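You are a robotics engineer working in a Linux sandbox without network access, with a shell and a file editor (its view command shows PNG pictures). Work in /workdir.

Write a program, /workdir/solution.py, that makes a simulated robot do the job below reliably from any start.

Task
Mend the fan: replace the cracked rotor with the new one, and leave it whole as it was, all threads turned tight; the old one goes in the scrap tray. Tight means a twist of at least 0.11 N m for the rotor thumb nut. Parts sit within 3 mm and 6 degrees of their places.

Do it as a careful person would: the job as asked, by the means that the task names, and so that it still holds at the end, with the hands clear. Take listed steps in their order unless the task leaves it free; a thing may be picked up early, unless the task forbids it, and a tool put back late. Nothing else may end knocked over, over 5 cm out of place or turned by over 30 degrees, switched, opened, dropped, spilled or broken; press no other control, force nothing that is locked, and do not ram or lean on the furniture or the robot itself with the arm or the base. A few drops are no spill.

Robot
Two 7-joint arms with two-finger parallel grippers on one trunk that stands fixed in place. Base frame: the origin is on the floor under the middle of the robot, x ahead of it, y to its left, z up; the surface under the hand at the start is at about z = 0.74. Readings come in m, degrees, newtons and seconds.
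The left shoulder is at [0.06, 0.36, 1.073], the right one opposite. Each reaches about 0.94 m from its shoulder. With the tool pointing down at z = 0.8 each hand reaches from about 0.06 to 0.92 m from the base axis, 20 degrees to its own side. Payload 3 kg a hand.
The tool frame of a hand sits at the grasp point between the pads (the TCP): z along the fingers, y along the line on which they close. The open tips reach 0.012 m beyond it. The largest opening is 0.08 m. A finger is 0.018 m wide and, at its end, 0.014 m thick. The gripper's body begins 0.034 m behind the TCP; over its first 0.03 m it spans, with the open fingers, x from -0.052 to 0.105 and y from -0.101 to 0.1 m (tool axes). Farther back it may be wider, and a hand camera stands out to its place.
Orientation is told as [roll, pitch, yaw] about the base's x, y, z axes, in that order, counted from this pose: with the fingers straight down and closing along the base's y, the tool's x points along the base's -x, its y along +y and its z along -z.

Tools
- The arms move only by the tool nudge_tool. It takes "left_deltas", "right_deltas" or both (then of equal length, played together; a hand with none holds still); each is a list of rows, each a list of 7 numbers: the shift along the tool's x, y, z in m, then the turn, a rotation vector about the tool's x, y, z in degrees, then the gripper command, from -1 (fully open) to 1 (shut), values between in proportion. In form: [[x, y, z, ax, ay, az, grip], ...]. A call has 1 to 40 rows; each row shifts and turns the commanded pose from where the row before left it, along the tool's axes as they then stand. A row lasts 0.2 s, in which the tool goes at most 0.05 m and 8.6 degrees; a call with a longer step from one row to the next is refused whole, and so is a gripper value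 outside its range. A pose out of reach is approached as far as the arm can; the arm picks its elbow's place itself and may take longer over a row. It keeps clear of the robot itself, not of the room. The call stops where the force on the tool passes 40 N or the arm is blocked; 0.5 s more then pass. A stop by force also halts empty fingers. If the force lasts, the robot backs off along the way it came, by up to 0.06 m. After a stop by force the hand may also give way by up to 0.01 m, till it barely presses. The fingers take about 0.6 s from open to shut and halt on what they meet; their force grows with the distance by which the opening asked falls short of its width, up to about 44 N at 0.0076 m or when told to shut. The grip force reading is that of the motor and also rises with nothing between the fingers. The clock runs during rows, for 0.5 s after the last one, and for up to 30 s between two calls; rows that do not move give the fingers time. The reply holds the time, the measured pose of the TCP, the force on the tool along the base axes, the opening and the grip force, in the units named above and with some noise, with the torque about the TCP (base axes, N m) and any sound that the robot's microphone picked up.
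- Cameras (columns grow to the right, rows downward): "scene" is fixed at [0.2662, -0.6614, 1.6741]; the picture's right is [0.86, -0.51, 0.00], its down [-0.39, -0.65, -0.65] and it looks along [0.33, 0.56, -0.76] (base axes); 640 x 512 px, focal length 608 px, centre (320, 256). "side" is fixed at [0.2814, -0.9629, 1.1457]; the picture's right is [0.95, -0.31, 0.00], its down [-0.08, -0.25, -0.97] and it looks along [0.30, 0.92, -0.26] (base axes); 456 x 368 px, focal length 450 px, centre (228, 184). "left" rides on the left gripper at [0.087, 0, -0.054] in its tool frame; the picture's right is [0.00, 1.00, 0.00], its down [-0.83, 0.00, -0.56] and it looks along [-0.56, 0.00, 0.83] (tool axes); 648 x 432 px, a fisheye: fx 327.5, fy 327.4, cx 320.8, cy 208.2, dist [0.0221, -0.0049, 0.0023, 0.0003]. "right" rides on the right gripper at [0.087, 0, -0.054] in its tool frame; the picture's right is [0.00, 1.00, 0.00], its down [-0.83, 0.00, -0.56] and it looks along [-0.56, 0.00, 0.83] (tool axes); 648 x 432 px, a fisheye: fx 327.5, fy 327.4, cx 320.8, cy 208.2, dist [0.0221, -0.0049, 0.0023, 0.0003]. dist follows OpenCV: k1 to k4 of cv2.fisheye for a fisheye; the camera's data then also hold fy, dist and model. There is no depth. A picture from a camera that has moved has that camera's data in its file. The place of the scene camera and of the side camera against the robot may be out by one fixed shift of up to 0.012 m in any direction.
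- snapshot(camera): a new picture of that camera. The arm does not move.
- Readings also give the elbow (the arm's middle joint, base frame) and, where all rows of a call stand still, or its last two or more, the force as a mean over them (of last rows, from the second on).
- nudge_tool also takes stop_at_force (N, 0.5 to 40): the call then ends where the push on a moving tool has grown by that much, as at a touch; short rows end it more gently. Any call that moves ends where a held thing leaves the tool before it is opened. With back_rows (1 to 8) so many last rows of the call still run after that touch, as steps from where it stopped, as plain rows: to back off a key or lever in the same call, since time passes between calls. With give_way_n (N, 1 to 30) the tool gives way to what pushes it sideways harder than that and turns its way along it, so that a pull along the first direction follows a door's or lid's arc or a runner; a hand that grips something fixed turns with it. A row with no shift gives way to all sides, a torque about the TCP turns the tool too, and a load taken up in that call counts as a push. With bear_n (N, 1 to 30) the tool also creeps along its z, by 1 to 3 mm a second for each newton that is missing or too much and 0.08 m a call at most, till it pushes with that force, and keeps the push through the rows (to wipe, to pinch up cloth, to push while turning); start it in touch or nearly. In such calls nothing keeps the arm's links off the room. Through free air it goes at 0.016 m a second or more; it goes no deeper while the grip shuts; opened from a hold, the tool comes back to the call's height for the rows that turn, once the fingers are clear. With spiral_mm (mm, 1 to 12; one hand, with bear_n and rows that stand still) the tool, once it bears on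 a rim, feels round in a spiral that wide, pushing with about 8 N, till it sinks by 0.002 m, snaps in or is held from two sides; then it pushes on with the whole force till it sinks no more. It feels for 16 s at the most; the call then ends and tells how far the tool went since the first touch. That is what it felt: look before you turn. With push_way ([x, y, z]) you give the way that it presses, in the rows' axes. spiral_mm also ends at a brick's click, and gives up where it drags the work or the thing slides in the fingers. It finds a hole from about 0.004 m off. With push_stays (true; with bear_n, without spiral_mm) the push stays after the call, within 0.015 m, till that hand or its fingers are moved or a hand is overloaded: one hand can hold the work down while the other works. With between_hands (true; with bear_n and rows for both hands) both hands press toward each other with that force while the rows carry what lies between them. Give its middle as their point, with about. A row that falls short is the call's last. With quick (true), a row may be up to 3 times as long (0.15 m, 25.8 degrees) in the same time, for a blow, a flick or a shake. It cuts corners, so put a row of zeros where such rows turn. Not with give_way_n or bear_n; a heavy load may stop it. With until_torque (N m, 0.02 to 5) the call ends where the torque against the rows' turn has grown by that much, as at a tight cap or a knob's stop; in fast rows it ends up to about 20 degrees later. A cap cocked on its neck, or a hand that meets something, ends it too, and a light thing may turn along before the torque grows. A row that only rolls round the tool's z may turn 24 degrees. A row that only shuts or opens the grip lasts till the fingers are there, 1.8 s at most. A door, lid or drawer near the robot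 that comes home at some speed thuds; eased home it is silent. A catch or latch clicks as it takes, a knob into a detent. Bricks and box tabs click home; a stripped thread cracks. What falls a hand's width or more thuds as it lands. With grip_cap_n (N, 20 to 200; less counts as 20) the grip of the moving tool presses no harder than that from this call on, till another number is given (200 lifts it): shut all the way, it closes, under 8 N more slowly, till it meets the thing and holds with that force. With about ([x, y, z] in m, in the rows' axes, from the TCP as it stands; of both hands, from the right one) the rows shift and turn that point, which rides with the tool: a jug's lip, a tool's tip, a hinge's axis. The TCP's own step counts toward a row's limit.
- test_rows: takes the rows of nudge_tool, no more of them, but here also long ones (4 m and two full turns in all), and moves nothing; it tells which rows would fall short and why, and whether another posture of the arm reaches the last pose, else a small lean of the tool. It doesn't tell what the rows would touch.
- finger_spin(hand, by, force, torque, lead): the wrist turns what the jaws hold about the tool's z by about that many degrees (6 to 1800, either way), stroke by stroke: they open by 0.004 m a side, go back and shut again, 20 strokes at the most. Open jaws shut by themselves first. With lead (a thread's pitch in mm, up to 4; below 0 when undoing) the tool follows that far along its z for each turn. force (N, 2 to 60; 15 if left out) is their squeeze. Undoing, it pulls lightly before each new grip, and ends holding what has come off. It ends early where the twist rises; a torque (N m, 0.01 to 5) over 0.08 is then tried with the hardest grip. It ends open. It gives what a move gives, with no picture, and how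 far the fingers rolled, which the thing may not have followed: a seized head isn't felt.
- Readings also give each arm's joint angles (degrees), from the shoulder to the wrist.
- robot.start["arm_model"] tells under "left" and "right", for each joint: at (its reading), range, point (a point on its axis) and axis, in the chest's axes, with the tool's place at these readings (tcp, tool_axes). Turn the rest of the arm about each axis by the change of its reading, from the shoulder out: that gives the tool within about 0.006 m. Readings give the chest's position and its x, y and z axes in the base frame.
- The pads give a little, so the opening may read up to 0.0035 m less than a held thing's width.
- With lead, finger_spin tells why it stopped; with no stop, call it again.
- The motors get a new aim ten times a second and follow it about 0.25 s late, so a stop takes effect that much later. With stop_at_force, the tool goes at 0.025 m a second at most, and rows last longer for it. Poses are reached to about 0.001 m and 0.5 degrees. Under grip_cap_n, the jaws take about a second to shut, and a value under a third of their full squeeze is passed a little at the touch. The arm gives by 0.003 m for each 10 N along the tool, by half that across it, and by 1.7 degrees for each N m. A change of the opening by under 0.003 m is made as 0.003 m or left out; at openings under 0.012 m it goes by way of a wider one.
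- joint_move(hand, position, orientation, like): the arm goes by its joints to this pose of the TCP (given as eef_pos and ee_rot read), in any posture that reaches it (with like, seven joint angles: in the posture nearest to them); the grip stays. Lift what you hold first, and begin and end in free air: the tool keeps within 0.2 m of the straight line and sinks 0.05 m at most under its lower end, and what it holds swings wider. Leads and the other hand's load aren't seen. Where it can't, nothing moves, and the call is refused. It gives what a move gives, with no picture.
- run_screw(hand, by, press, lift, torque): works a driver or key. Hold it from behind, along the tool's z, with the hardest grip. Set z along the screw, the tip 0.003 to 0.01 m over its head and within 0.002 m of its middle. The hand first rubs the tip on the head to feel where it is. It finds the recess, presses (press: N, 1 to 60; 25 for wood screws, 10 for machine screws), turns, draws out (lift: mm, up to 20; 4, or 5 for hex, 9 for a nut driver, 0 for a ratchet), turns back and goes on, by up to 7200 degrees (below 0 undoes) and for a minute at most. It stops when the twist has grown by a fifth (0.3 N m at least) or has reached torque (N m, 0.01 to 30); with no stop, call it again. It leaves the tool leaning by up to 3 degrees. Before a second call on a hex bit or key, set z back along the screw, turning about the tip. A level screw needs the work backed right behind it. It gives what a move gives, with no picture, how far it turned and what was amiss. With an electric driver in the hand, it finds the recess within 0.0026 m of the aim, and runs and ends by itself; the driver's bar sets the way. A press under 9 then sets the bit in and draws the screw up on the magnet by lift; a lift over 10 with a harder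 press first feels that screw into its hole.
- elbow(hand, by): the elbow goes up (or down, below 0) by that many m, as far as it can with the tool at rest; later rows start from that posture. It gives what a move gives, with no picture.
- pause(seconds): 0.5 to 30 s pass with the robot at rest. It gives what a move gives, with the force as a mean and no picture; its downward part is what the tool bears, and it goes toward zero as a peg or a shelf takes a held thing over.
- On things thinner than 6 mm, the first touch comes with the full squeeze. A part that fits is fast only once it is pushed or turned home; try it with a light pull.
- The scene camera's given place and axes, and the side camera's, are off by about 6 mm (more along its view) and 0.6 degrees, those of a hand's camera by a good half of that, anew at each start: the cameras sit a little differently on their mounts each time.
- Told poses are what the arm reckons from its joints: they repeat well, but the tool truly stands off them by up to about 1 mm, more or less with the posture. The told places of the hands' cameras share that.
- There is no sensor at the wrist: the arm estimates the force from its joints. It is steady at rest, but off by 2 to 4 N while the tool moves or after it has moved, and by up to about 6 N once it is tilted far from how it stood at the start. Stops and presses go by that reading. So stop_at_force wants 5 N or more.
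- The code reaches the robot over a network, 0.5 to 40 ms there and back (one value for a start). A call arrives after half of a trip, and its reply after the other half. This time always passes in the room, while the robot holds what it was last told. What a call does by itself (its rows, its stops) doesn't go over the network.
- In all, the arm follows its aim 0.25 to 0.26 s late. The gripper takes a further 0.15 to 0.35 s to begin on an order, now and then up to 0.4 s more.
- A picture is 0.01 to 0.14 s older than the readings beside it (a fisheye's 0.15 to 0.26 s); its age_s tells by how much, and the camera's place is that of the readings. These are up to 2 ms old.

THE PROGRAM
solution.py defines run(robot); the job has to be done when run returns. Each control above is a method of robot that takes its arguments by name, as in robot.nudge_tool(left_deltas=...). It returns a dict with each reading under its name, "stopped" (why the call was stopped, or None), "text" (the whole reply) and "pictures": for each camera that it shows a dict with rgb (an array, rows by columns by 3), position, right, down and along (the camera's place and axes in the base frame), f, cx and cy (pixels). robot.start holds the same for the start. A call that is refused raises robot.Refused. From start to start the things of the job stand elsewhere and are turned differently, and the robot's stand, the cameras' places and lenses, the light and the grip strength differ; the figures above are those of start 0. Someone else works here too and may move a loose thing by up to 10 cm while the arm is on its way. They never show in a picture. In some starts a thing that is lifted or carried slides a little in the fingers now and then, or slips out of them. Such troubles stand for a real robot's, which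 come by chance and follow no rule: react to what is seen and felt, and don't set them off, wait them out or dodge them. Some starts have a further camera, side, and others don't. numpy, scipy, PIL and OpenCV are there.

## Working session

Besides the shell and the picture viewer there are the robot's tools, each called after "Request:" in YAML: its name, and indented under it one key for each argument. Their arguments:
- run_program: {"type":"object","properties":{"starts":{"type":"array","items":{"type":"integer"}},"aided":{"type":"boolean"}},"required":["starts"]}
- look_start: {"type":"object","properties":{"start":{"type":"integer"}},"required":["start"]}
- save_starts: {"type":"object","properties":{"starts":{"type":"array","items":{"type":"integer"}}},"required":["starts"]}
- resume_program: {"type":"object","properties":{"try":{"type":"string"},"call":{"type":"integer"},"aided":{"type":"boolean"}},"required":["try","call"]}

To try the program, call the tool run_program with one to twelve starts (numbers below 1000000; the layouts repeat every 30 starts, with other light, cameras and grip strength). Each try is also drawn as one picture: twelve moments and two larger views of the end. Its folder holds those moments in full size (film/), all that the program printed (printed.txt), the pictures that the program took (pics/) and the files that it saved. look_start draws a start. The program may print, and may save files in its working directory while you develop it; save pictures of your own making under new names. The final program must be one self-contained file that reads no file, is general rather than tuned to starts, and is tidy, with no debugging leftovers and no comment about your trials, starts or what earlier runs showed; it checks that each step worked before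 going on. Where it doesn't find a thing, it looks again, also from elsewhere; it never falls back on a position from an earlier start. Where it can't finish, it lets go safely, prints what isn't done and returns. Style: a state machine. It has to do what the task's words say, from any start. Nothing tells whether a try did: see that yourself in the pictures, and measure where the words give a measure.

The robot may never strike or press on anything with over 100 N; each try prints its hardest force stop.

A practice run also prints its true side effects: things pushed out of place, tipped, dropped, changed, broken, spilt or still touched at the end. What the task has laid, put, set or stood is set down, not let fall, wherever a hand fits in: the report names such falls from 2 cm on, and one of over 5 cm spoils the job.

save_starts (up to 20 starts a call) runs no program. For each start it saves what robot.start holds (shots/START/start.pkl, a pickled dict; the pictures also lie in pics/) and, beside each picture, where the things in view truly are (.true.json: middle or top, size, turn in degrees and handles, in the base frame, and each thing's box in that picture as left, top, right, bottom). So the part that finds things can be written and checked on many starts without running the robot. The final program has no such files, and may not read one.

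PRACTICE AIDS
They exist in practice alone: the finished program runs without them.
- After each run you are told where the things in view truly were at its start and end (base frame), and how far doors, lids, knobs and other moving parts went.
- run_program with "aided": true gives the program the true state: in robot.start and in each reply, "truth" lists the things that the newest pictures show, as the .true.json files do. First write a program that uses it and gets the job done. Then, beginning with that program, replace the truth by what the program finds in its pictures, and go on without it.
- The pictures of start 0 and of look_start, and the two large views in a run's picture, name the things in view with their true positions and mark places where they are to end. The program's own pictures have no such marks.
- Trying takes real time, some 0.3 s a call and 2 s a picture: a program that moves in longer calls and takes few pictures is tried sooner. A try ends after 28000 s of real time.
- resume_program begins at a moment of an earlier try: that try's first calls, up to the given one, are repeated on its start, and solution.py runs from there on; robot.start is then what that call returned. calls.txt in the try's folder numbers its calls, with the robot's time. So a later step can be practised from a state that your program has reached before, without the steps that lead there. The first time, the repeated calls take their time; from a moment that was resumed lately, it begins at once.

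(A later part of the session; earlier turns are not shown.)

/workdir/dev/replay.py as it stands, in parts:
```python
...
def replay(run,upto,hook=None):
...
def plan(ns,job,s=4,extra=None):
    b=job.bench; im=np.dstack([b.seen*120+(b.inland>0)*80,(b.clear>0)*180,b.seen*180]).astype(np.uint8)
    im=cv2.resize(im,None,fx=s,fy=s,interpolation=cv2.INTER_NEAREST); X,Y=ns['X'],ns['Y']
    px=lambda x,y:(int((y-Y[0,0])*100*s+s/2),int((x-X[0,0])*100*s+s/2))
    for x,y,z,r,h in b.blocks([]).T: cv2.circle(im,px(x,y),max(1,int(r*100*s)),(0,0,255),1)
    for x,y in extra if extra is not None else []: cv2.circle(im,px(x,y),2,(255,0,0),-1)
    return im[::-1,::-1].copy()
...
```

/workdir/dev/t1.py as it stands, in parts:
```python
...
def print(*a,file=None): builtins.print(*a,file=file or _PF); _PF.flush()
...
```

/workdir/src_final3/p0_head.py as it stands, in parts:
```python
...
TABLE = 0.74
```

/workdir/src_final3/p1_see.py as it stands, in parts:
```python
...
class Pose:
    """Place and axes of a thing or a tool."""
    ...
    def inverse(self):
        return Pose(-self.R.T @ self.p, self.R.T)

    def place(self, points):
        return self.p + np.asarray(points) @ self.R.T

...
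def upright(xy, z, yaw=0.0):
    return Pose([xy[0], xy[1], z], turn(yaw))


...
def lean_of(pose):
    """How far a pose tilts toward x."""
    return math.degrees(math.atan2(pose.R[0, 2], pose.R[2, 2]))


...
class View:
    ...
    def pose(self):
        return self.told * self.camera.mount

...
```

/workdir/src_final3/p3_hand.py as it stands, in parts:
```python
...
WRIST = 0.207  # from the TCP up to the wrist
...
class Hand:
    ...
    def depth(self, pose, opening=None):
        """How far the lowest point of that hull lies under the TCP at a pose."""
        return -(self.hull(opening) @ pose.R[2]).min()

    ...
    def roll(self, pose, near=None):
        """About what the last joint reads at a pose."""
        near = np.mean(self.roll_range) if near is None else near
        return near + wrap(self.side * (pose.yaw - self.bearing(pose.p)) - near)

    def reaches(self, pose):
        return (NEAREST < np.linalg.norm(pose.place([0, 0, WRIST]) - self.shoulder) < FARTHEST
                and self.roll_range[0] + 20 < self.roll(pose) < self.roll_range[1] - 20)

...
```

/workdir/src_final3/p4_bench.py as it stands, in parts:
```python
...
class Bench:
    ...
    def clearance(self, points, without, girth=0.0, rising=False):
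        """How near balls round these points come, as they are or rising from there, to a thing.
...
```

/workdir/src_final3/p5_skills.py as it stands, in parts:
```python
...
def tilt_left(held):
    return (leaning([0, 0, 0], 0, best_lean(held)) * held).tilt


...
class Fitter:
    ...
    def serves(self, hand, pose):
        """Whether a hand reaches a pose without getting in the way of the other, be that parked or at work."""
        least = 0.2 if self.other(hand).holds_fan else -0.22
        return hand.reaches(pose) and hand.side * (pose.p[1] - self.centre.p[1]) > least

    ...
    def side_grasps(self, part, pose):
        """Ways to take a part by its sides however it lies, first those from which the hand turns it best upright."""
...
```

View /workdir/dev/m.png

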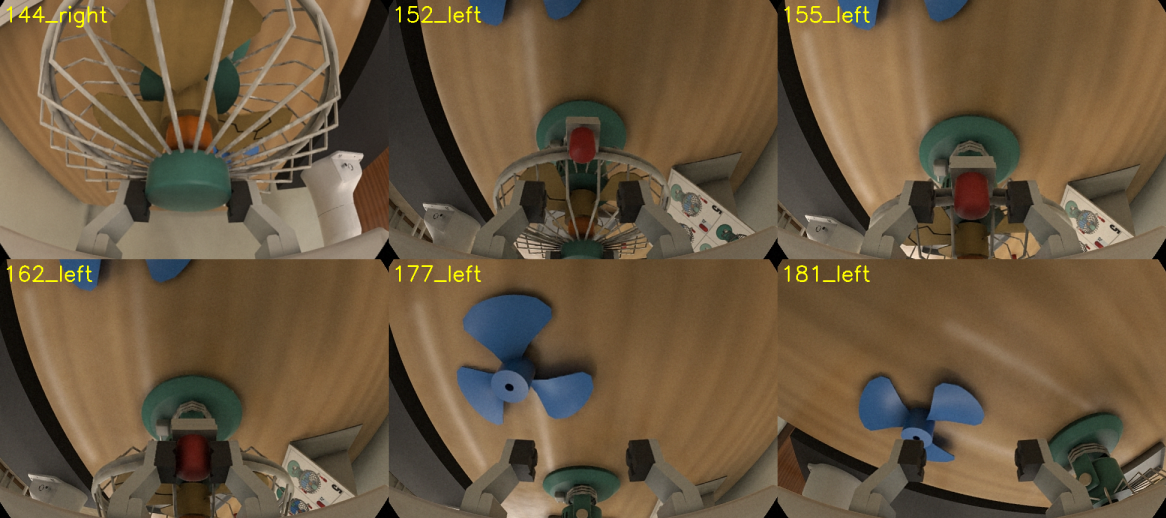

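Request:
run_program:
  starts: [82,83,84,85,86,87,90,91,92,93,94,95]
  aided: true

```text
start 82: the program ran to its end; ended at 1100 s after 591 calls; force stops 0; side effects: none; picture: runs/047_start82/film.png
truly, at the start (base frame, m): new rotor middle [0.647, 0.33, 0.757], turned 132.0 degrees; fan guard middle [0.61, 0.05, 0.912], turned -90.0 degrees; rotor thumb nut middle [0.61, 0.05, 0.904], turned -90.0 degrees; guard clip middle [0.61, 0.168, 0.897], turned -90.0 degrees; guard clip middle [0.61, -0.068, 0.897], turned -90.0 degrees; cracked rotor middle [0.61, 0.043, 0.877], turned -90.0 degrees; tfan scrap top [0.546, -0.273, 0.744], turned -96.0 degrees; table fan middle [0.61, 0.05, 0.823], turned -90.0 degrees; scrap tray middle [0.546, -0.273, 0.751], turned -96.0 degrees
truly, at the end (base frame, m): new rotor middle [0.606, 0.053, 0.877], turned 147.0 degrees; fan guard middle [0.612, 0.051, 0.912], turned -93.0 degrees; rotor thumb nut middle [0.612, 0.05, 0.904], turned -112.0 degrees; guard clip middle [0.617, 0.168, 0.897], turned -94.0 degrees; guard clip middle [0.606, -0.068, 0.897], turned -120.0 degrees; cracked rotor middle [0.547, -0.281, 0.761], turned -91.0 degrees; tfan scrap top [0.546, -0.273, 0.744], turned -96.0 degrees; scrap tray middle [0.546, -0.273, 0.751], turned -96.0 degrees
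Trouble trying to put the guard on: the left hand has lost its hold.
The fan is mended.
calls 591 pics 133 t 1099.6 cpu 78

start 83: the program ran to its end; ended at 1098 s after 587 calls; force stops 0; side effects: none; picture: runs/047_start83/film.png
truly, at the start (base frame, m): new rotor middle [0.55, 0.297, 0.757], turned 77.0 degrees; fan guard middle [0.46, 0.0, 0.912], turned -90.0 degrees; rotor thumb nut middle [0.46, 0.0, 0.904], turned -90.0 degrees; guard clip middle [0.46, 0.118, 0.897], turned -90.0 degrees; guard clip middle [0.46, -0.118, 0.897], turned -90.0 degrees; cracked rotor middle [0.46, -0.006, 0.877], turned -90.0 degrees; tfan scrap top [0.517, -0.275, 0.744], turned -89.0 degrees; scrap tray middle [0.517, -0.275, 0.751], turned -89.0 degrees; leaflet middle [0.786, -0.215, 0.873], turned -87.0 degrees; table fan middle [0.46, 0.0, 0.823], turned -90.0 degrees
truly, at the end (base frame, m): new rotor middle [0.467, 0.004, 0.877], turned 26.0 degrees; fan guard middle [0.461, 0.001, 0.912], turned -94.0 degrees; rotor thumb nut middle [0.461, 0.001, 0.904], turned -107.0 degrees; guard clip middle [0.469, 0.119, 0.897], turned -93.0 degrees; guard clip middle [0.454, -0.116, 0.897], turned -92.0 degrees; cracked rotor middle [0.519, -0.283, 0.761], turned -90.0 degrees; tfan scrap top [0.517, -0.275, 0.744], turned -89.0 degrees; scrap tray middle [0.517, -0.275, 0.751], turned -89.0 degrees
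The fan is mended.
calls 587 pics 134 t 1098.1 cpu 88

start 84: the program ran to its end; ended at 1077 s after 595 calls; force stops 0; side effects: none; picture: runs/047_start84/film.png
truly, at the start (base frame, m): new rotor middle [0.451, 0.254, 0.757], turned -78.0 degrees; fan guard middle [0.51, 0.0, 0.912], turned -90.0 degrees; rotor thumb nut middle [0.51, 0.0, 0.904], turned -90.0 degrees; guard clip middle [0.51, 0.118, 0.897], turned -90.0 degrees; guard clip middle [0.51, -0.118, 0.897], turned -90.0 degrees; cracked rotor middle [0.51, -0.006, 0.877], turned -90.0 degrees; tfan scrap top [0.498, -0.304, 0.744], turned -73.0 degrees; leaflet middle [0.813, -0.397, 0.873], turned -84.0 degrees; scrap tray middle [0.498, -0.304, 0.751], turned -73.0 degrees
truly, at the end (base frame, m): new rotor middle [0.511, -0.006, 0.877], turned -91.0 degrees; fan guard middle [0.51, -0.001, 0.912], turned -91.0 degrees; rotor thumb nut middle [0.511, 0.0, 0.904], turned -81.0 degrees; guard clip middle [0.514, 0.118, 0.897], turned -93.0 degrees; guard clip middle [0.508, -0.118, 0.897], turned -93.0 degrees; cracked rotor middle [0.498, -0.311, 0.761], turned -89.0 degrees; tfan scrap top [0.498, -0.304, 0.744], turned -73.0 degrees; scrap tray middle [0.498, -0.304, 0.751], turned -73.0 degrees; leaflet middle [0.813, -0.397, 0.873], turned -84.0 degrees
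The fan is mended.
calls 595 pics 137 t 1077.0 cpu 78

start 85: the program ran to its end; ended at 1066 s after 573 calls; force stops 0; side effects: none; picture: runs/047_start85/film.png
truly, at the start (base frame, m): new rotor middle [0.651, 0.424, 0.757], turned -29.0 degrees; fan guard middle [0.51, 0.05, 0.912], turned -90.0 degrees; rotor thumb nut middle [0.51, 0.05, 0.904], turned -90.0 degrees; guard clip middle [0.51, 0.168, 0.897], turned -90.0 degrees; guard clip middle [0.51, -0.068, 0.897], turned -90.0 degrees; cracked rotor middle [0.51, 0.043, 0.877], turned -90.0 degrees; tfan scrap top [0.482, -0.269, 0.744], turned -81.0 degrees; scrap tray middle [0.482, -0.269, 0.751], turned -81.0 degrees; table fan middle [0.51, 0.05, 0.823], turned -90.0 degrees; leaflet middle [0.817, -0.167, 0.873], turned -85.0 degrees
truly, at the end (base frame, m): new rotor middle [0.519, 0.052, 0.877], turned 26.0 degrees; fan guard middle [0.513, 0.051, 0.912], turned -94.0 degrees; rotor thumb nut middle [0.513, 0.05, 0.904], turned -110.0 degrees; guard clip middle [0.522, 0.168, 0.897], turned -95.0 degrees; guard clip middle [0.504, -0.068, 0.897], turned -94.0 degrees; cracked rotor middle [0.483, -0.277, 0.761], turned -90.0 degrees; tfan scrap top [0.482, -0.269, 0.744], turned -81.0 degrees; scrap tray middle [0.482, -0.269, 0.751], turned -81.0 degrees
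The fan is mended.
calls 573 pics 131 t 1066.2 cpu 78

start 86: the program ran to its end; ended at 1084 s after 590 calls; force stops 0; side effects: none; picture: runs/047_start86/film.png
truly, at the start (base frame, m): new rotor middle [0.473, 0.329, 0.757], turned -92.0 degrees; fan guard middle [0.46, 0.0, 0.912], turned -90.0 degrees; rotor thumb nut middle [0.46, 0.0, 0.904], turned -90.0 degrees; guard clip middle [0.46, 0.118, 0.897], turned -90.0 degrees; guard clip middle [0.46, -0.118, 0.897], turned -90.0 degrees; cracked rotor middle [0.46, -0.007, 0.877], turned -90.0 degrees; tfan scrap top [0.473, -0.331, 0.744], turned -107.0 degrees; table fan middle [0.46, 0.0, 0.823], turned -90.0 degrees; leaflet middle [0.799, -0.371, 0.873], turned -95.0 degrees
truly, at the end (base frame, m): new rotor middle [0.463, -0.006, 0.877], turned -92.0 degrees; fan guard middle [0.463, 0.001, 0.912], turned -92.0 degrees; rotor thumb nut middle [0.462, 0.001, 0.904], turned -130.0 degrees; guard clip middle [0.466, 0.119, 0.897], turned -93.0 degrees; guard clip middle [0.459, -0.117, 0.897], turned -93.0 degrees; cracked rotor middle [0.474, -0.339, 0.761], turned -90.0 degrees; tfan scrap top [0.473, -0.331, 0.744], turned -107.0 degrees; scrap tray middle [0.473, -0.331, 0.751], turned -107.0 degrees; leaflet middle [0.799, -0.371, 0.873], turned -95.0 degrees
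The fan is mended.
calls 590 pics 135 t 1084.2 cpu 75

start 87: the program ran to its end; ended at 1041 s after 542 calls; force stops 0; side effects: none; picture: runs/047_start87/film.png
truly, at the start (base frame, m): new rotor middle [0.515, 0.218, 0.757], turned -15.0 degrees; fan guard middle [0.51, -0.1, 0.912], turned -90.0 degrees; rotor thumb nut middle [0.51, -0.1, 0.904], turned -90.0 degrees; guard clip middle [0.51, 0.018, 0.897], turned -90.0 degrees; guard clip middle [0.51, -0.218, 0.897], turned -90.0 degrees; cracked rotor middle [0.51, -0.106, 0.877], turned -90.0 degrees; tfan scrap top [0.481, -0.37, 0.744], turned -75.0 degrees; scrap tray middle [0.481, -0.37, 0.751], turned -75.0 degrees; table fan middle [0.51, -0.1, 0.823], turned -90.0 degrees
truly, at the end (base frame, m): new rotor middle [0.518, -0.096, 0.877], turned 29.0 degrees; fan guard middle [0.512, -0.1, 0.912], turned -91.0 degrees; rotor thumb nut middle [0.512, -0.1, 0.904], turned -117.0 degrees; guard clip middle [0.515, 0.018, 0.897], turned -92.0 degrees; guard clip middle [0.509, -0.218, 0.897], turned -76.0 degrees; cracked rotor middle [0.483, -0.377, 0.761], turned -90.0 degrees; tfan scrap top [0.481, -0.37, 0.744], turned -75.0 degrees; scrap tray middle [0.481, -0.37, 0.751], turned -75.0 degrees; leaflet middle [0.817, -0.501, 0.873], turned -79.0 degrees
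The fan is mended.
calls 542 pics 120 t 1040.6 cpu 64

start 90: the program ran to its end; ended at 1089 s after 568 calls; force stops 0; side effects: none; picture: runs/047_start90/film.png
truly, at the start (base frame, m): new rotor middle [0.675, 0.339, 0.757], turned -151.0 degrees; fan guard middle [0.51, 0.05, 0.912], turned -90.0 degrees; rotor thumb nut middle [0.51, 0.05, 0.904], turned -90.0 degrees; guard clip middle [0.51, 0.168, 0.897], turned -90.0 degrees; guard clip middle [0.51, -0.068, 0.897], turned -90.0 degrees; cracked rotor middle [0.51, 0.044, 0.877], turned -90.0 degrees; tfan scrap top [0.465, -0.232, 0.744], turned -119.0 degrees; table fan middle [0.51, 0.05, 0.823], turned -90.0 degrees; scrap tray middle [0.465, -0.232, 0.751], turned -119.0 degrees; leaflet middle [0.798, -0.358, 0.873], turned -93.0 degrees
truly, at the end (base frame, m): new rotor middle [0.511, 0.045, 0.877], turned -94.0 degrees; fan guard middle [0.512, 0.052, 0.912], turned -94.0 degrees; rotor thumb nut middle [0.512, 0.051, 0.904], turned -96.0 degrees; guard clip middle [0.521, 0.169, 0.897], turned -95.0 degrees; guard clip middle [0.503, -0.066, 0.897], turned -95.0 degrees; cracked rotor middle [0.465, -0.24, 0.761], turned -90.0 degrees; tfan scrap top [0.465, -0.232, 0.744], turned -119.0 degrees; scrap tray middle [0.465, -0.232, 0.751], turned -119.0 degrees; leaflet middle [0.798, -0.358, 0.873], turned -93.0 degrees
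The fan is mended.
calls 568 pics 128 t 1088.8 cpu 65

start 91: the program ran to its end; ended at 1049 s after 559 calls; force stops 0; side effects: none; picture: runs/047_start91/film.png
truly, at the start (base frame, m): new rotor middle [0.69, 0.393, 0.757], turned -14.0 degrees; fan guard middle [0.56, 0.05, 0.912], turned -90.0 degrees; rotor thumb nut middle [0.56, 0.05, 0.904], turned -90.0 degrees; guard clip middle [0.56, 0.168, 0.897], turned -90.0 degrees; guard clip middle [0.56, -0.068, 0.897], turned -90.0 degrees; cracked rotor middle [0.56, 0.044, 0.877], turned -90.0 degrees; tfan scrap top [0.578, -0.269, 0.744], turned -88.0 degrees; scrap tray middle [0.578, -0.269, 0.751], turned -88.0 degrees; leaflet middle [0.859, -0.276, 0.873], turned -98.0 degrees; table fan middle [0.56, 0.05, 0.823], turned -90.0 degrees
truly, at the end (base frame, m): new rotor middle [0.569, 0.053, 0.877], turned 27.0 degrees; fan guard middle [0.564, 0.05, 0.912], turned -93.0 degrees; rotor thumb nut middle [0.563, 0.05, 0.904], turned -147.0 degrees; guard clip middle [0.569, 0.168, 0.897], turned -93.0 degrees; guard clip middle [0.557, -0.067, 0.897], turned -70.0 degrees; cracked rotor middle [0.577, -0.278, 0.761], turned -95.0 degrees; tfan scrap top [0.578, -0.269, 0.744], turned -88.0 degrees; scrap tray middle [0.578, -0.269, 0.751], turned -88.0 degrees
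The fan is mended.
calls 559 pics 123 t 1048.7 cpu 71

start 92: the program ran to its end; ended at 1109 s after 594 calls; force stops 0; side effects: none; picture: runs/047_start92/film.png
truly, at the start (base frame, m): new rotor middle [0.69, 0.205, 0.757], turned -117.0 degrees; fan guard middle [0.51, -0.05, 0.912], turned -90.0 degrees; rotor thumb nut middle [0.51, -0.05, 0.904], turned -90.0 degrees; guard clip middle [0.51, 0.068, 0.897], turned -90.0 degrees; guard clip middle [0.51, -0.168, 0.897], turned -90.0 degrees; cracked rotor middle [0.51, -0.057, 0.877], turned -90.0 degrees; tfan scrap top [0.451, -0.356, 0.744], turned -109.0 degrees; table fan middle [0.51, -0.05, 0.823], turned -90.0 degrees; scrap tray middle [0.451, -0.356, 0.751], turned -109.0 degrees
truly, at the end (base frame, m): new rotor middle [0.511, -0.058, 0.877], turned -91.0 degrees; fan guard middle [0.512, -0.05, 0.912], turned -91.0 degrees; rotor thumb nut middle [0.512, -0.051, 0.904], turned -114.0 degrees; guard clip middle [0.513, 0.067, 0.897], turned -25.0 degrees; guard clip middle [0.51, -0.169, 0.897], turned -113.0 degrees; cracked rotor middle [0.45, -0.363, 0.761], turned -91.0 degrees; tfan scrap top [0.451, -0.356, 0.744], turned -109.0 degrees; scrap tray middle [0.451, -0.356, 0.751], turned -109.0 degrees; leaflet middle [0.818, -0.452, 0.873], turned -88.0 degrees
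Trouble trying to push the clips on: the left hand has lost its hold.
The fan is mended.
calls 594 pics 134 t 1109.3 cpu 72

start 93: the program ran to its end; ended at 1582 s after 944 calls; force stops 2, the hardest at 40 N; side effects: none; picture: runs/047_start93/film.png
truly, at the start (base frame, m): new rotor middle [0.531, 0.314, 0.757], turned 136.0 degrees; fan guard middle [0.51, 0.05, 0.912], turned -90.0 degrees; rotor thumb nut middle [0.51, 0.05, 0.904], turned -90.0 degrees; guard clip middle [0.51, 0.168, 0.897], turned -90.0 degrees; guard clip middle [0.51, -0.068, 0.897], turned -90.0 degrees; cracked rotor middle [0.51, 0.044, 0.877], turned -90.0 degrees; tfan scrap top [0.414, -0.215, 0.744], turned -98.0 degrees; table fan middle [0.51, 0.05, 0.823], turned -90.0 degrees; scrap tray middle [0.414, -0.215, 0.751], turned -98.0 degrees; leaflet middle [0.858, -0.296, 0.873], turned -89.0 degrees
truly, at the end (base frame, m): new rotor middle [0.596, 0.334, 0.757], turned 133.0 degrees; fan guard middle [0.659, 0.54, 0.769], turned -89.0 degrees; rotor thumb nut middle [0.484, 0.459, 0.754], turned 90.0 degrees; guard clip middle [0.699, 0.269, 0.75], turned -90.0 degrees; guard clip middle [0.649, -0.192, 0.75], turned -165.0 degrees; cracked rotor middle [0.511, 0.045, 0.877], turned -89.0 degrees; tfan scrap top [0.414, -0.215, 0.744], turned -98.0 degrees; scrap tray middle [0.414, -0.215, 0.751], turned -98.0 degrees; leaflet middle [0.858, -0.296, 0.873], turned -89.0 degrees
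Trouble trying to undo the thumb nut: the left hand has lost its hold.
Trouble trying to put things in order: the left hand has lost its hold.
Trouble trying to put things in order: the thumb nut can't be stood up.
Trouble trying to put things in order: the thumb nut can't be stood up.
Trouble trying to put things in order: the left hand was stopped: stopped in row 19 (left hand): the force on the tool passed its limit at 40 N (the readings are from after the stop); the commanded pose is now the measured one.
Trouble trying to take the hands away: the left hand was stopped: stopped in row 19 (left hand): the force on the tool passed its limit at 40 N (the readings are from after the stop); the commanded pose is now the measured one.
Not done: undo the thumb nut; lay the cracked rotor in the scrap tray; put the new rotor on; screw the thumb nut on; tighten the thumb nut; put the guard on; push the clips on; check the work.
calls 944 pics 219 t 1582.4 cpu 151

start 94: the program ran to its end; ended at 1096 s after 599 calls; force stops 0; side effects: none; picture: runs/047_start94/film.png
truly, at the start (base frame, m): new rotor middle [0.484, 0.344, 0.757], turned 115.0 degrees; fan guard middle [0.46, 0.05, 0.912], turned -90.0 degrees; rotor thumb nut middle [0.46, 0.05, 0.904], turned -90.0 degrees; guard clip middle [0.46, 0.168, 0.897], turned -90.0 degrees; guard clip middle [0.46, -0.068, 0.897], turned -90.0 degrees; cracked rotor middle [0.46, 0.044, 0.877], turned -90.0 degrees; tfan scrap top [0.52, -0.287, 0.744], turned -89.0 degrees; leaflet middle [0.769, -0.251, 0.873], turned -99.0 degrees; scrap tray middle [0.52, -0.287, 0.751], turned -89.0 degrees
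truly, at the end (base frame, m): new rotor middle [0.458, 0.054, 0.877], turned 146.0 degrees; fan guard middle [0.462, 0.05, 0.912], turned -94.0 degrees; rotor thumb nut middle [0.463, 0.051, 0.904], turned -98.0 degrees; guard clip middle [0.47, 0.169, 0.897], turned -95.0 degrees; guard clip middle [0.455, -0.067, 0.897], turned -97.0 degrees; cracked rotor middle [0.521, -0.294, 0.761], turned -90.0 degrees; tfan scrap top [0.52, -0.287, 0.744], turned -89.0 degrees; scrap tray middle [0.52, -0.287, 0.751], turned -89.0 degrees; leaflet middle [0.769, -0.251, 0.873], turned -99.0 degrees
The fan is mended.
calls 599 pics 142 t 1096.2 cpu 78

start 95: the program ran to its end; ended at 1068 s after 563 calls; force stops 0; side effects: none; picture: runs/047_start95/film.png
truly, at the start (base frame, m): new rotor middle [0.562, 0.337, 0.757], turned -80.0 degrees; fan guard middle [0.56, 0.1, 0.912], turned -90.0 degrees; rotor thumb nut middle [0.56, 0.1, 0.904], turned -90.0 degrees; guard clip middle [0.56, 0.218, 0.897], turned -90.0 degrees; guard clip middle [0.56, -0.018, 0.897], turned -90.0 degrees; cracked rotor middle [0.56, 0.093, 0.877], turned -90.0 degrees; tfan scrap top [0.571, -0.229, 0.744], turned -127.0 degrees; table fan middle [0.56, 0.1, 0.823], turned -90.0 degrees; scrap tray middle [0.571, -0.229, 0.751], turned -127.0 degrees
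truly, at the end (base frame, m): new rotor middle [0.565, 0.105, 0.877], turned 29.0 degrees; fan guard middle [0.559, 0.102, 0.912], turned -91.0 degrees; rotor thumb nut middle [0.56, 0.102, 0.904], turned -69.0 degrees; guard clip middle [0.562, 0.22, 0.897], turned -91.0 degrees; guard clip middle [0.558, -0.016, 0.897], turned -67.0 degrees; cracked rotor middle [0.571, -0.236, 0.761], turned -91.0 degrees; tfan scrap top [0.571, -0.229, 0.744], turned -127.0 degrees; scrap tray middle [0.571, -0.229, 0.751], turned -127.0 degrees; leaflet middle [0.852, -0.294, 0.873], turned -84.0 degrees
The fan is mended.
calls 563 pics 125 t 1067.8 cpu 64
```

```bash
cd /workdir && n=$(grep -n "lost its hold" runs/047_start93/log.txt | head -1 | cut -d: -f1); tail -n +$((n-6)) runs/047_start93/log.txt | grep -E "^#|^!" | grep -E "examine ->|choose_|pick_up ->|TROUBLE|regard|lower|straddle ->|^!.*(left the|thud|limit)" | cut -c1-175 | head -70
```

```text
! 187 heard: thud
! 187 stopped in row 11 (left hand): the held thing left the tool; the commanded pose is now the measured one
#  put_aside TROUBLE the left hand has lost its hold 
# remove TROUBLE the left hand has lost its hold 
#undo_nut TROUBLE the left hand has lost its hold 
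#   examine -> True (0.4968 0.2782 0.7461 y51.9 t26.9) err -0.2 0.5 8.1 truetilt 27 sup 0.89 pic45
#   examine -> True (0.4968 0.2782 0.7461 y51.9 t26.9) err -0.3 0.4 8.1 truetilt 27 sup 0.84 pic48
#  choose_grasp thumb nut -> None   pic48
#   choose_grasp thumb nut cracked rotor -> None   pic48
#   choose_grasp thumb nut new rotor -> [left (0.4927 0.2824 0.7581 y-46.0 t0.0)]   pic48
#    examine -> True (0.5358 0.3105 0.7400 y-16.2 t0.0) err -0.6 0.3 0.0 y0.8 sup 0.71 pic51
#      examine -> True (0.5360 0.3104 0.7400 y-16.2 t0.0) err -0.5 0.2 0.0 y0.8 sup 0.71 pic54
#      straddle -> True  sup 0.64 pic56
#    pick_up -> True  sup 0.64 pic57
#    choose_place -> (0.6000 0.3300 0.7762 y-135.8 t0.0)   pic57
#    regard ->  held [ -0.   -0.5 -36. ] y-0.3 t0.3 (0.6004 0.3297 0.8111 y-136.2 t0.6) err -0.2 0.4 1.1 y0.8 truetilt 1 sup 0.46 pic58
#     lower -> -0.0002   pic58
#   examine -> True (0.4827 0.2778 0.7535 y123.7 t90.0) err 0.2 0.1 17.5 truetilt 90 sup 0.88 pic61
#  choose_grasp thumb nut -> [left (0.4755 0.2886 0.7565 y-56.3 t32.0)]   pic61
#    straddle -> True  sup 0.85 pic63
#  pick_up -> True  sup 0.85 pic64
#   choose_place -> (0.4500 0.5600 0.7567 y-116.1 t45.0)   pic64
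! 273 stopped in row 21 (left hand): the held thing left the tool; the commanded pose is now the measured one
#  put_aside TROUBLE the left hand has lost its hold 
# make_ready TROUBLE the left hand has lost its hold 
#recover TROUBLE the left hand has lost its hold 
#   examine -> True (0.4834 0.5482 0.7535 y-146.5 t90.0) err -0.9 0.7 17.5 truetilt 90 sup 0.85 pic67
#  choose_grasp thumb nut -> [left (0.4726 0.5410 0.7565 y-146.5 t0.0)]   pic67
#    straddle -> True  sup 0.85 pic69
#  pick_up -> True  sup 0.85 pic70
#   choose_place -> (0.4800 0.4600 0.7570 y-175.3 t0.2)   pic70
#   regard ->  held [-13.2  -0.3  -2.3] y-0.0 t90.2 (0.4926 0.4618 0.8248 y-175.0 t90.0) err -0.3 -0.1 16.8 truetilt 90 sup 0.35 pic71
#    lower -> -0.0007   pic71
#   examine -> True (0.4930 0.4612 0.7535 y-175.8 t90.0) err -0.9 0.4 17.5 truetilt 90 sup 0.86 pic74
#  choose_grasp thumb nut -> [left (0.4801 0.4602 0.7565 y4.2 t0.0)]   pic74
#    straddle -> True  sup 0.97 pic76
#  pick_up -> True  sup 0.97 pic77
#   choose_place -> (0.4800 0.4600 0.7554 y6.7 t0.1)   pic77
#   regard ->  held [13.8  0.3 -0.9] y-0.0 t90.1 (0.4942 0.4620 0.8215 y6.7 t90.0) err 0.2 0.8 17.5 truetilt 90 sup 0.55 pic78
#    lower -> -0.0004   pic78
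#   examine -> True (0.4935 0.4624 0.7535 y6.4 t90.0) err -0.4 0.3 17.5 truetilt 90 sup 0.92 pic81
#  choose_grasp thumb nut -> [left (0.4806 0.4610 0.7565 y-173.6 t0.0)]   pic81
#    straddle -> True  sup 0.88 pic83
#  pick_up -> True  sup 0.88 pic84
#   choose_place -> (0.4800 0.4600 0.7573 y-172.4 t0.2)   pic84
#   regard ->  held [-13.   -0.5  -4.2] y-0.0 t90.2 (0.4933 0.4629 0.8229 y-172.4 t90.0) err -2.6 0.6 15.9 truetilt 89 sup 0.28 pic85
#    lower -> -0.0026   pic85
#   examine -> True (0.4967 0.4599 0.7535 y-174.5 t90.0) err -0.2 -0.1 17.5 truetilt 90 sup 0.87 pic88
#  choose_grasp thumb nut -> [left (0.4838 0.4586 0.7565 y-174.5 t0.0)]   pic88
#    straddle -> True  sup 0.82 pic90
#  pick_up -> True  sup 0.82 pic91
#   choose_place -> (0.4800 0.4600 0.7580 y-173.2 t0.0)   pic91
#   regard ->  held [-12.8   0.3  -3.7] y-0.0 t90.0 (0.4927 0.4613 0.8240 y-173.2 t90.0) err -1.2 0.1 17.0 truetilt 90 sup 0.38 pic92
#    lower -> -0.0005   pic92
#   examine -> True (0.4937 0.4612 0.7535 y-174.3 t90.0) err -0.3 0.2 17.5 truetilt 90 sup 0.82 pic95
#  choose_grasp thumb nut -> [left (0.4807 0.4599 0.7565 y-174.3 t0.0)]   pic95
#    straddle -> True  sup 0.95 pic97
#  pick_up -> True  sup 0.95 pic98
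#   choose_place -> (0.4800 0.4600 0.7579 y-170.6 t0.0)   pic98
#   regard ->  held [-13.   -0.3  -4.8] y-0.0 t90.0 (0.4929 0.4621 0.8230 y-170.6 t90.0) err -2.0 0.5 16.0 truetilt 90 sup 0.35 pic99
#    lower -> -0.0018   pic99
#   examine -> True (0.4921 0.4731 0.7535 y-166.0 t90.0) err -0.6 0.7 17.5 truetilt 90 sup 0.83 pic102
#  choose_grasp thumb nut -> [left (0.4795 0.4699 0.7565 y-166.0 t0.0)]   pic102
#    straddle -> True  sup 0.92 pic104
#  pick_up -> True  sup 0.92 pic105
#   choose_place -> (0.4700 0.4700 0.7575 y-166.0 t0.0)   pic105
#   regard ->  held [-13.1  -0.3  -3.2] y0.0 t90.0 (0.4830 0.4739 0.8244 y-166.1 t89.7) err -0.7 0.5 17.4 truetilt 90 sup 0.40 pic106
#    lower -> -0.0007   pic106
#   examine -> True (0.4836 0.4734 0.7535 y-167.2 t90.0) err -0.2 0.2 17.5 truetilt 90 sup 0.85 pic109
#  choose_grasp thumb nut -> [left (0.4709 0.4706 0.7565 y-167.2 t0.0)]   pic109
```

```bash
cd /workdir && cat dev/replay.py | head -50; n=$(grep -n "0.4930 0.4612 0.7535" runs/047_start93/log.txt | head -1 | cut -d: -f1); sed -n "$((n-42)),$((n+14))p" runs/047_start93/log.txt | grep -v -E "snaps|\(2, \[0.0, 0.0, 0.0, 0.0" | cut -c1-220
```

```text
"""replay(run, upto, src=None): runs the run's own program (or the current source) against its log; gives namespace, job"""
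import json,glob,re,os,pickle,numpy as np,cv2
from data import pic
class Stop(Exception): pass
class Fake:
    class Refused(Exception): pass
    def __init__(s,run,upto):
        d=f'/workdir/runs/{run}'; s.L=[json.loads(l) for l in open(d+'/log.jsonl')]; s.n=0; s.upto=upto; s.text={}; s.T={}; s.clips=[]; s.npic=0
        for l in open(d+'/log.txt'):
            if l.startswith('! '): n,t=l[2:].split(' ',1); s.text[int(n)]=s.text.get(int(n),'')+t
        s.files=[f for f in sorted(glob.glob(d+'/pics/*.png'),key=lambda f:int(f.split('/')[-1].split('_')[0])) if '/000_' not in f]
        s.start=dict(s.L[0]); s.start['arm_model']=pickle.load(open('/workdir/shots/17/start.pkl','rb'))['arm_model']; s.by={r['n']:r for r in s.L}
    def __getattr__(s,name):
        def call(**k):
            if s.n>=s.upto: raise Stop
            s.n+=1; r=dict(s.by[s.n]); assert r['call']==name,(s.n,r['call'],name)
            r['text']=s.text.get(s.n,'')
            for t in r.get('truth') or []: s.T[t['name']]=t
            s.clips=[t for t in r.get('truth') or [] if t['name']=='guard clip'] or s.clips
            if name=='snapshot': r['pictures']={k['camera']:pic(s.files[s.npic])}; s.npic+=1
            return r
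        return call
def source(run=None):
    s=open(f'/workdir/runs/{run}/solution.py').read().split('import json as _json')[0] if run else '\n\n'.join(open(f).read() for f in sorted(glob.glob('/workdir/src/p*.py')))
    ns={'__name__':'__main__'}; exec(s,ns); return ns
def replay(run,upto,hook=None):
    ns=source(run); robot=Fake(run,upto); job=ns['Job'](robot); job.views=[]
    look=ns['Hand'].look
    def spy(h):
        v=look(h); v.n=robot.n; v.pic=robot.npic; v.hand=h.pose; v.name=h.name; v.T=dict(robot.T); v.clips=robot.clips
        if hook: hook(ns,job,h,v)
        job.views=(job.views+[v])[-6:]; return v
    ns['Hand'].look=spy
    try: job.run()
    except Stop: pass
    return ns,job,robot
def plan(ns,job,s=4,extra=None):
    b=job.bench; im=np.dstack([b.seen*120+(b.inland>0)*80,(b.clear>0)*180,b.seen*180]).astype(np.uint8)
    im=cv2.resize(im,None,fx=s,fy=s,interpolation=cv2.INTER_NEAREST); X,Y=ns['X'],ns['Y']
    px=lambda x,y:(int((y-Y[0,0])*100*s+s/2),int((x-X[0,0])*100*s+s/2))
    for x,y,z,r,h in b.blocks([]).T: cv2.circle(im,px(x,y),max(1,int(r*100*s)),(0,0,255),1)
    for x,y in extra if extra is not None else []: cv2.circle(im,px(x,y),2,(255,0,0),-1)
    return im[::-1,::-1].copy()
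def replay_full(run,upto):
    """replays a run with its dev wrappers (forced drops too)"""
    os.makedirs('/tmp/rp',exist_ok=True); cwd=os.getcwd(); os.chdir('/tmp/rp')
    ns={'__name__':'__main__'}; exec(open(f'/workdir/runs/{run}/solution.py').read(),ns); robot=Fake(run,upto); keep={}
    init=ns['Job'].__init__
    def spy(s,r): init(s,r); keep['job']=s
    ns['Job'].__init__=spy; ns['_LOG']=ns['_Log'](robot)
! 301 every row is in reach
#   choose_place -> (0.4800 0.4600 0.7570 y-175.3 t0.2)   pic70
> 302 nudge left_=(1, [-0.0, -0.0, -0.0044, 0.0, 0.0, 0.0], 1.0) 
>   t 639.5 l [0.4725, 0.5394, 0.8267] [-0.3, -0.2, -145.3] F [-0.7, -0.3, -0.8] Mz -0.07 w 0.0262 j7 -169.8
> 303 nudge left_=(4, [-0.0245, 0.075, -0.0005, -0.1951, 0.0796, 30.0007], 1.0) 
>   t 640.8 l [0.4794, 0.4604, 0.8274] [0.4, -0.2, -175.2] F [-0.3, -0.8, 0.6] Mz -0.2 w 0.0262 j7 -187.9
>   t 641.7 l [0.4795, 0.4604, 0.8272] [0.4, -0.2, -175.0] F [-0.2, -1.1, 0.8] Mz -0.1 w 0.0262 j7 -187.8
#   regard ->  held [-13.2  -0.3  -2.3] y-0.0 t90.2 (0.4926 0.4618 0.8248 y-175.0 t90.0) err -0.3 -0.1 16.8 truetilt 90 sup 0.35 pic71
#   set_down left 0.7400 [call 305 t 641.7]
> 306 nudge left_=(19, [0.0003, -0.0005, 0.0756, 0.0, 0.0, 0.0], 1.0) stop_=6 
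>   t 646.2 l [0.4795, 0.46, 0.7559] [0.4, -0.3, -175.0] F [-0.9, -1.7, -0.6] Mz -0.07 w 0.0262 j7 -187.6
! 306 stopped in row 19 (left hand): the force on the tool changed by as much as was asked; the commanded pose now lies on the row's line, as far along as the tool got
#    lower -> -0.0007   pic71
#    withdraw left [call 306 t 646.2]
>   t 647.1 l [0.4797, 0.46, 0.7558] [0.4, -0.2, -175.0] F [-0.9, -1.7, -0.6] Mz -0.07 w 0.0262 j7 -187.6
> 308 nudge left_=(1, [0.0, 0.0, 0.0, 0.0, 0.0, 0.0], -0.21) 
>   t 648.0 l [0.4796, 0.46, 0.7558] [0.4, -0.2, -175.0] F [-0.9, -1.7, -0.6] Mz -0.07 w 0.0483 j7 -187.6
> 309 nudge left_=(4, [-0.0002, 0.0003, -0.05, 0.0, 0.0, 0.0], -0.21) 
>   t 649.3 l [0.4801, 0.4604, 0.8058] [0.4, -0.2, -175.0] F [-0.4, -1.4, -0.6] Mz -0.12 w 0.0483 j7 -187.7
#   set_down -> True   pic71
#  locate thumb nut [call 309 t 649.3]
#   examine thumb nut (0.4928 0.4614 0.7534 y-175.0 t90.0) [call 309 t 649.3]
> 310 nudge left_=(1, [-0.0001, 0.0001, -0.0165, 0.0, 0.0, 0.0], -0.21) 
>   t 650.0 l [0.4797, 0.4598, 0.8215] [0.4, -0.3, -175.0] F [-0.7, -0.5, -0.6] Mz 0.09 w 0.0483 j7 -187.9
> 311 nudge left_=(3, [0.0531, -0.0002, -0.0477, 0.4, 0.3, -0.0003], -0.21) 
>   t 651.1 l [0.5326, 0.4647, 0.8702] [-0.1, -0.1, -175.0] F [-2.2, -0.8, -0.1] Mz -0.17 w 0.0483 j7 -186.4
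>   t 652.0 l [0.5329, 0.465, 0.8703] [-0.1, 0.0, -175.0] F [-2.0, -0.9, -0.1] Mz -0.24 w 0.0483 j7 -186.5
> 314 nudge left_=(8, [-0.0034, -0.0477, 0.0013, -0.0999, -0.0524, -60.0014], -0.21) 
>   t 654.3 l [0.5035, 0.5056, 0.8686] [0.1, 0.3, -115.0] F [-1.0, -1.1, -0.4] Mz -0.03 w 0.0483 j7 -133.7
>   t 655.2 l [0.5036, 0.5056, 0.8687] [0.1, 0.4, -115.0] F [-0.8, -1.0, -0.5] Mz -0.02 w 0.0483 j7 -133.6
> 317 nudge left_=(27, [-0.0036, -0.0507, -0.0005, 0.8329, -0.2161, -209.9999], -0.21) 
>   t 661.4 l [0.4883, 0.4114, 0.8683] [0.3, -0.1, 94.9] F [-0.7, 0.3, -0.9] Mz -0.02 w 0.0483 j7 87.0
>   t 662.3 l [0.4877, 0.4104, 0.8684] [0.2, -0.1, 94.9] F [-0.8, 0.4, -1.2] Mz -0.07 w 0.0483 j7 87.2
#   examine -> True (0.4930 0.4612 0.7535 y-175.8 t90.0) err -0.9 0.4 17.5 truetilt 90 sup 0.86 pic74
#  square_grasp thumb nut -> None   pic74
#  square_grasp thumb nut -> None   pic74
#  choose_grasp thumb nut -> [left (0.4801 0.4602 0.7565 y4.2 t0.0)]   pic74
#  pick_up left thumb nut (0.4801 0.4602 0.7565 y4.2 t0.0) [call 319 t 662.3]
#   grasp left thumb nut (0.4801 0.4602 0.7565 y4.2 t0.0) [call 319 t 662.3]
#    straddle left thumb nut (0.4801 0.4602 0.7565 y4.2 t0.0) [call 319 t 662.3]
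> 320 nudge left_=(12, [-0.0318, 0.0322, 0.0463, 0.2788, -0.0584, 90.6558], -0.23) 
>   t 668.3 l [0.4802, 0.4599, 0.8219] [-0.4, -0.2, 4.1] F [-2.0, -0.6, 0.0] Mz -0.12 w 0.0483 j7 -12.6
>   t 669.2 l [0.4803, 0.4601, 0.822] [-0.4, -0.2, 4.4] F [-1.1, -0.3, 0.0] Mz -0.03 w 0.0483 j7 -12.3
#     confirm thumb nut -> True (0.4932 0.4616 0.7535 y-176.5 t90.0) err -0.7 0.9 17.5 truetilt 90 sup 0.97 pic75
> 323 nudge left_=(17, [0.0001, 0.0009, 0.0655, -0.3984, 0.2032, 0.9273], -0.23) stop_=6 
>   t 673.1 l [0.4793, 0.4615, 0.7552] [0.1, 0.2, 3.5] F [-0.3, -2.0, 0.2] Mz 0.19 w 0.0483 j7 -16.8
```

```bash
cd /workdir/dev && cat > q1.py <<'PY'
from replay import *
ns,job,robot=replay('047_start93',319); globals().update({k:v for k,v in ns.items() if not k.startswith('__')})
part=job.nut; print(part.pose.p,part.pose.yaw,part.pose.tilt,part.pose.heading)
for g in job.side_grasps(part,part.pose):
    for hand in job.hands[1:]:
        hover=job.hover(hand,g); way=[g,Pose((g.p+hover.p)/2,g.R),hover]
        print(round(g.yaw),round(lean_of(upright((0,0),0,-g.yaw)*g)),'left',round(tilt_left(g.inverse()*part.pose)),'serves',job.serves(hand,g),'hover',hand.reaches(hover),'roll',round(hand.roll(g)),'reach %.2f'%np.linalg.norm(g.place([0,0,WRIST])-hand.shoulder),'low %.4f'%(g.p[2]-hand.depth(g,part.opening)-TABLE),'clear %.3f'%job.clearance(hand,way,part,opening=part.opening))
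print(job.hands[1].roll_range,job.hands[1].shoulder)
cv2.imwrite('m.png',plan(ns,job,4))
PY
python q1.py
```

```text
Trouble trying to undo the thumb nut: the left hand has lost its hold.
Trouble trying to put things in order: the left hand has lost its hold.
[0.49302683 0.46118862 0.7535    ] -175.75588154657723 90.0 -175.75588154657723
4 -32 left 13 serves True hover False roll -9 reach 0.35 low 0.0016 clear 0.035
-176 45 left 13 serves False hover False roll -189 reach 0.33 low 0.0017 clear 0.042
4 -32 left 13 serves True hover False roll -9 reach 0.35 low 0.0016 clear 0.035
-176 45 left 13 serves False hover False roll -189 reach 0.33 low 0.0017 clear 0.042
-176 0 left 90 serves False hover False roll -189 reach 0.45 low 0.0045 clear 0.021
4 0 left 90 serves True hover True roll -9 reach 0.45 low 0.0045 clear 0.029
-176 20 left 90 serves False hover False roll -189 reach 0.38 low 0.0021 clear 0.033
4 20 left 90 serves True hover True roll -9 reach 0.52 low 0.0021 clear 0.016
-176 -32 left 90 serves False hover True roll -189 reach 0.56 low 0.0016 clear -0.021
4 45 left 90 serves True hover True roll -9 reach 0.60 low 0.0017 clear -0.007
-176 0 left 90 serves False hover False roll -189 reach 0.45 low 0.0045 clear 0.021
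4 0 left 90 serves True hover True roll -9 reach 0.45 low 0.0045 clear 0.029
-176 20 left 90 serves False hover False roll -189 reach 0.38 low 0.0021 clear 0.033
4 20 left 90 serves True hover True roll -9 reach 0.52 low 0.0021 clear 0.016
-176 -32 left 90 serves False hover True roll -189 reach 0.56 low 0.0016 clear -0.021
4 45 left 90 serves True hover True roll -9 reach 0.60 low 0.0017 clear -0.007
[-209.0, 119.0] [0.0602 0.3602 1.0731]
```

```bash
cd /workdir && n=$(grep -n "passed its limit" runs/047_start93/log.txt | head -1 | cut -d: -f1); sed -n "$((n-22)),$((n+16))p" runs/047_start93/log.txt | grep -v -E "snaps|\(2, \[0.0, 0.0, 0.0, 0.0" | cut -c1-200; python - <<'PY'
import json
L=[json.loads(l) for l in open('/workdir/runs/047_start93/log.jsonl')]
for r in L[-16:]:
    if 'left_joint angles' in r: print(r['n'],r['call'],r['left_joint angles'],r['left_elbow'],r['left_eef_pos'])
PY
```

```text
>   t 1559.7 l [0.4799, 0.4605, 0.7573] [0.3, -0.2, 2.1] F [0.4, -1.8, 0.5] Mz -0.08 w 0.0262 j7 -2.6
>   t 1560.6 l [0.4799, 0.4605, 0.7573] [0.3, -0.2, 2.1] F [0.4, -1.8, 0.4] Mz -0.07 w 0.0262 j7 -2.6
#    confirm thumb nut -> True (0.4929 0.4619 0.7535 y6.0 t90.0) err -0.0 -0.1 17.5 truetilt 90 sup 0.53 pic217
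#   grasp -> True  sup 1.00 pic217
> 928 nudge left_=(5, [-0.0, -0.0, -0.0649, 0.0, 0.0, 0.0], 1.0) 
>   t 1562.2 l [0.4795, 0.4605, 0.8224] [0.3, -0.2, 2.1] F [-0.3, -0.3, 1.1] Mz 0.01 w 0.0262 j7 -6.6
#  pick_up -> True  sup 1.00 pic217
#  put_aside left [call 928 t 1562.2]
> 929 test_ left_=(4, [0.0558, -0.0001, 0.0487, 0.292, -31.7999, -0.0843], 1.0) 
! 929 every row is in reach
#   choose_place -> (0.4800 0.4600 0.7580 y2.1 t0.2)   pic217
> 930 nudge left_=(1, [-0.0, 0.0, -0.0056, 0.0, 0.0, 0.0], 1.0) 
>   t 1563.0 l [0.4799, 0.4605, 0.828] [0.3, -0.2, 2.1] F [0.0, -0.9, 0.9] Mz -0.24 w 0.0262 j7 -7.0
>   t 1563.9 l [0.4799, 0.4604, 0.8279] [0.3, -0.2, 2.1] F [0.0, -0.9, 1.1] Mz -0.24 w 0.0262 j7 -7.0
#   regard ->  held [13.1  0.1 -3.9] y-0.0 t89.8 (0.4930 0.4610 0.8240 y2.1 t90.0) err 0.0 0.6 17.0 truetilt 90 sup 0.63 pic218
#   set_down left 0.7400 [call 932 t 1563.9]
> 933 nudge left_=(19, [0.0003, -0.0004, 0.0748, 0.0, 0.0, 0.0], 1.0) stop_=6 
>   t 1568.4 l [0.4801, 0.4603, 0.7572] [0.3, -0.2, 2.1] F [0.1, -1.4, 0.5] Mz 0.01 w 0.0262 j7 -2.8
! 933 stopped in row 19 (left hand): the force on the tool passed its limit at 40 N (the readings are from after the stop); the commanded pose is now the measured one
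#    lower TROUBLE the left hand was stopped: stopped in row 19 (left hand): the force on the tool passed its limit at 40 N (the readings are from after the stop); the commanded pose is now the measur
#   set_down TROUBLE the left hand was stopped: stopped in row 19 (left hand): the force on the tool passed its limit at 40 N (the readings are from after the stop); the commanded pose is now the meas
#  put_aside TROUBLE the left hand was stopped: stopped in row 19 (left hand): the force on the tool passed its limit at 40 N (the readings are from after the stop); the commanded pose is now the meas
# make_ready TROUBLE the left hand was stopped: stopped in row 19 (left hand): the force on the tool passed its limit at 40 N (the readings are from after the stop); the commanded pose is now the meas
#recover TROUBLE the left hand was stopped: stopped in row 19 (left hand): the force on the tool passed its limit at 40 N (the readings are from after the stop); the commanded pose is now the measured
#finish [call 933 t 1568.4]
# put_aside left [call 933 t 1568.4]
> 934 test_ left_=(4, [0.0472, 0.0003, -0.0153, 0.292, -31.7999, -0.0843], 1.0) 
! 934 every row is in reach
#  choose_place -> (0.4800 0.4600 0.7581 y2.1 t0.2)   pic218
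> 935 nudge left_=(3, [-0.0002, 0.0004, -0.0709, 0.0, 0.0, 0.0], 1.0) 
>   t 1569.7 l [0.4797, 0.4605, 0.8285] [0.3, -0.2, 2.1] F [0.1, -1.7, -0.2] Mz -0.11 w 0.0262 j7 -7.1
>   t 1570.6 l [0.4798, 0.4604, 0.8282] [0.3, -0.2, 2.1] F [-0.1, -1.8, -0.2] Mz -0.06 w 0.0262 j7 -7.1
#  regard ->  held [13.2  0.1 -3.8] y-0.0 t89.8 (0.4930 0.4610 0.8245 y2.1 t90.0) err -0.0 0.7 17.5 truetilt 90 sup 0.60 pic219
930 nudge_tool [-23.5, 10.3, 9.0, 150.4, -5.8, 19.2, -7.0] [0.191, 0.403, 1.3689] [0.4799, 0.4605, 0.828]
931 nudge_tool [-23.4, 10.4, 9.0, 150.3, -5.8, 19.2, -7.0] [0.191, 0.403, 1.3689] [0.4799, 0.4604, 0.8279]
933 nudge_tool [-19.3, 23.5, 3.7, 147.4, -11.2, 9.0, -2.8] [0.252, 0.4221, 1.33] [0.4801, 0.4603, 0.7572]
935 nudge_tool [-23.4, 10.2, 9.0, 150.4, -5.6, 19.3, -7.1] [0.1899, 0.402, 1.37] [0.4797, 0.4605, 0.8285]
936 nudge_tool [-23.3, 10.3, 8.9, 150.3, -5.7, 19.3, -7.1] [0.1908, 0.4018, 1.369] [0.4798, 0.4604, 0.8282]
938 nudge_tool [-19.2, 23.5, 3.6, 147.4, -11.0, 9.0, -2.9] [0.252, 0.421, 1.3298] [0.4795, 0.4605, 0.7571]
939 nudge_tool [-19.1, 23.5, 3.6, 147.4, -11.0, 9.0, -2.9] [0.252, 0.421, 1.3298] [0.4796, 0.4605, 0.7571]
940 nudge_tool [-19.1, 23.5, 3.6, 147.4, -11.0, 9.0, -2.9] [0.252, 0.421, 1.3298] [0.4797, 0.4605, 0.7571]
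941 nudge_tool [-19.1, 23.6, 3.6, 147.4, -11.0, 9.0, -2.9] [0.252, 0.421, 1.3298] [0.4797, 0.4605, 0.7571]
942 nudge_tool [-22.3, 14.1, 7.4, 149.8, -7.5, 16.0, -5.7] [0.209, 0.4089, 1.3589] [0.4796, 0.4606, 0.8075]
943 nudge_tool [-22.9, 11.5, 8.3, 150.2, -6.1, 18.3, -6.8] [0.196, 0.404, 1.3659] [0.4794, 0.4606, 0.8217]
944 nudge_tool [-26.3, -12.2, 5.0, 133.8, 1.1, 58.3, -22.1] [0.0749, 0.36, 1.3989] [0.5004, 0.5305, 1.0605]
```

```bash
cd /workdir && python - <<'PY'
import json,glob,re,collections
C=collections.Counter()
for f in glob.glob('runs/04[0-7]_*/log.jsonl')+glob.glob('runs/03[6-9]_*/log.jsonl'):
    for l in open(f):
        if '"stopped": "' in l or '"bear_n"' in l:
            r=json.loads(l)
            if r['call']=='nudge_tool': C[(tuple(k for k in r['args'] if not k.endswith('deltas')),re.sub(r'[\d.]+','#',re.sub('left|right','H',r['stopped'] or '-'))[:110])]+=1
for k,v in C.most_common(): print(v,k)
PY
```

```text
776 (('stop_at_force',), 'stopped in row # (H hand): the force on the tool changed by as much as was asked; the commanded pose now lies ')
189 (('bear_n', 'push_way', 'push_stays'), '-')
36 (('bear_n',), '-')
31 (('bear_n', 'spiral_mm'), 'stopped in row # (H hand): it sank and bears again, or is held from two sides; the commanded pose is now the m')
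11 ((), 'stopped in row # (H hand): the held thing H the tool; the commanded pose is now the measured one')
2 (('stop_at_force',), 'stopped in row # (H hand): the force on the tool passed its limit at # N (the readings are from after the stop')
2 ((), 'stopped in row # (H hand): the force on the tool passed its limit at # N (the readings are from after the stop')
1 (('bear_n', 'spiral_mm'), '-')
```

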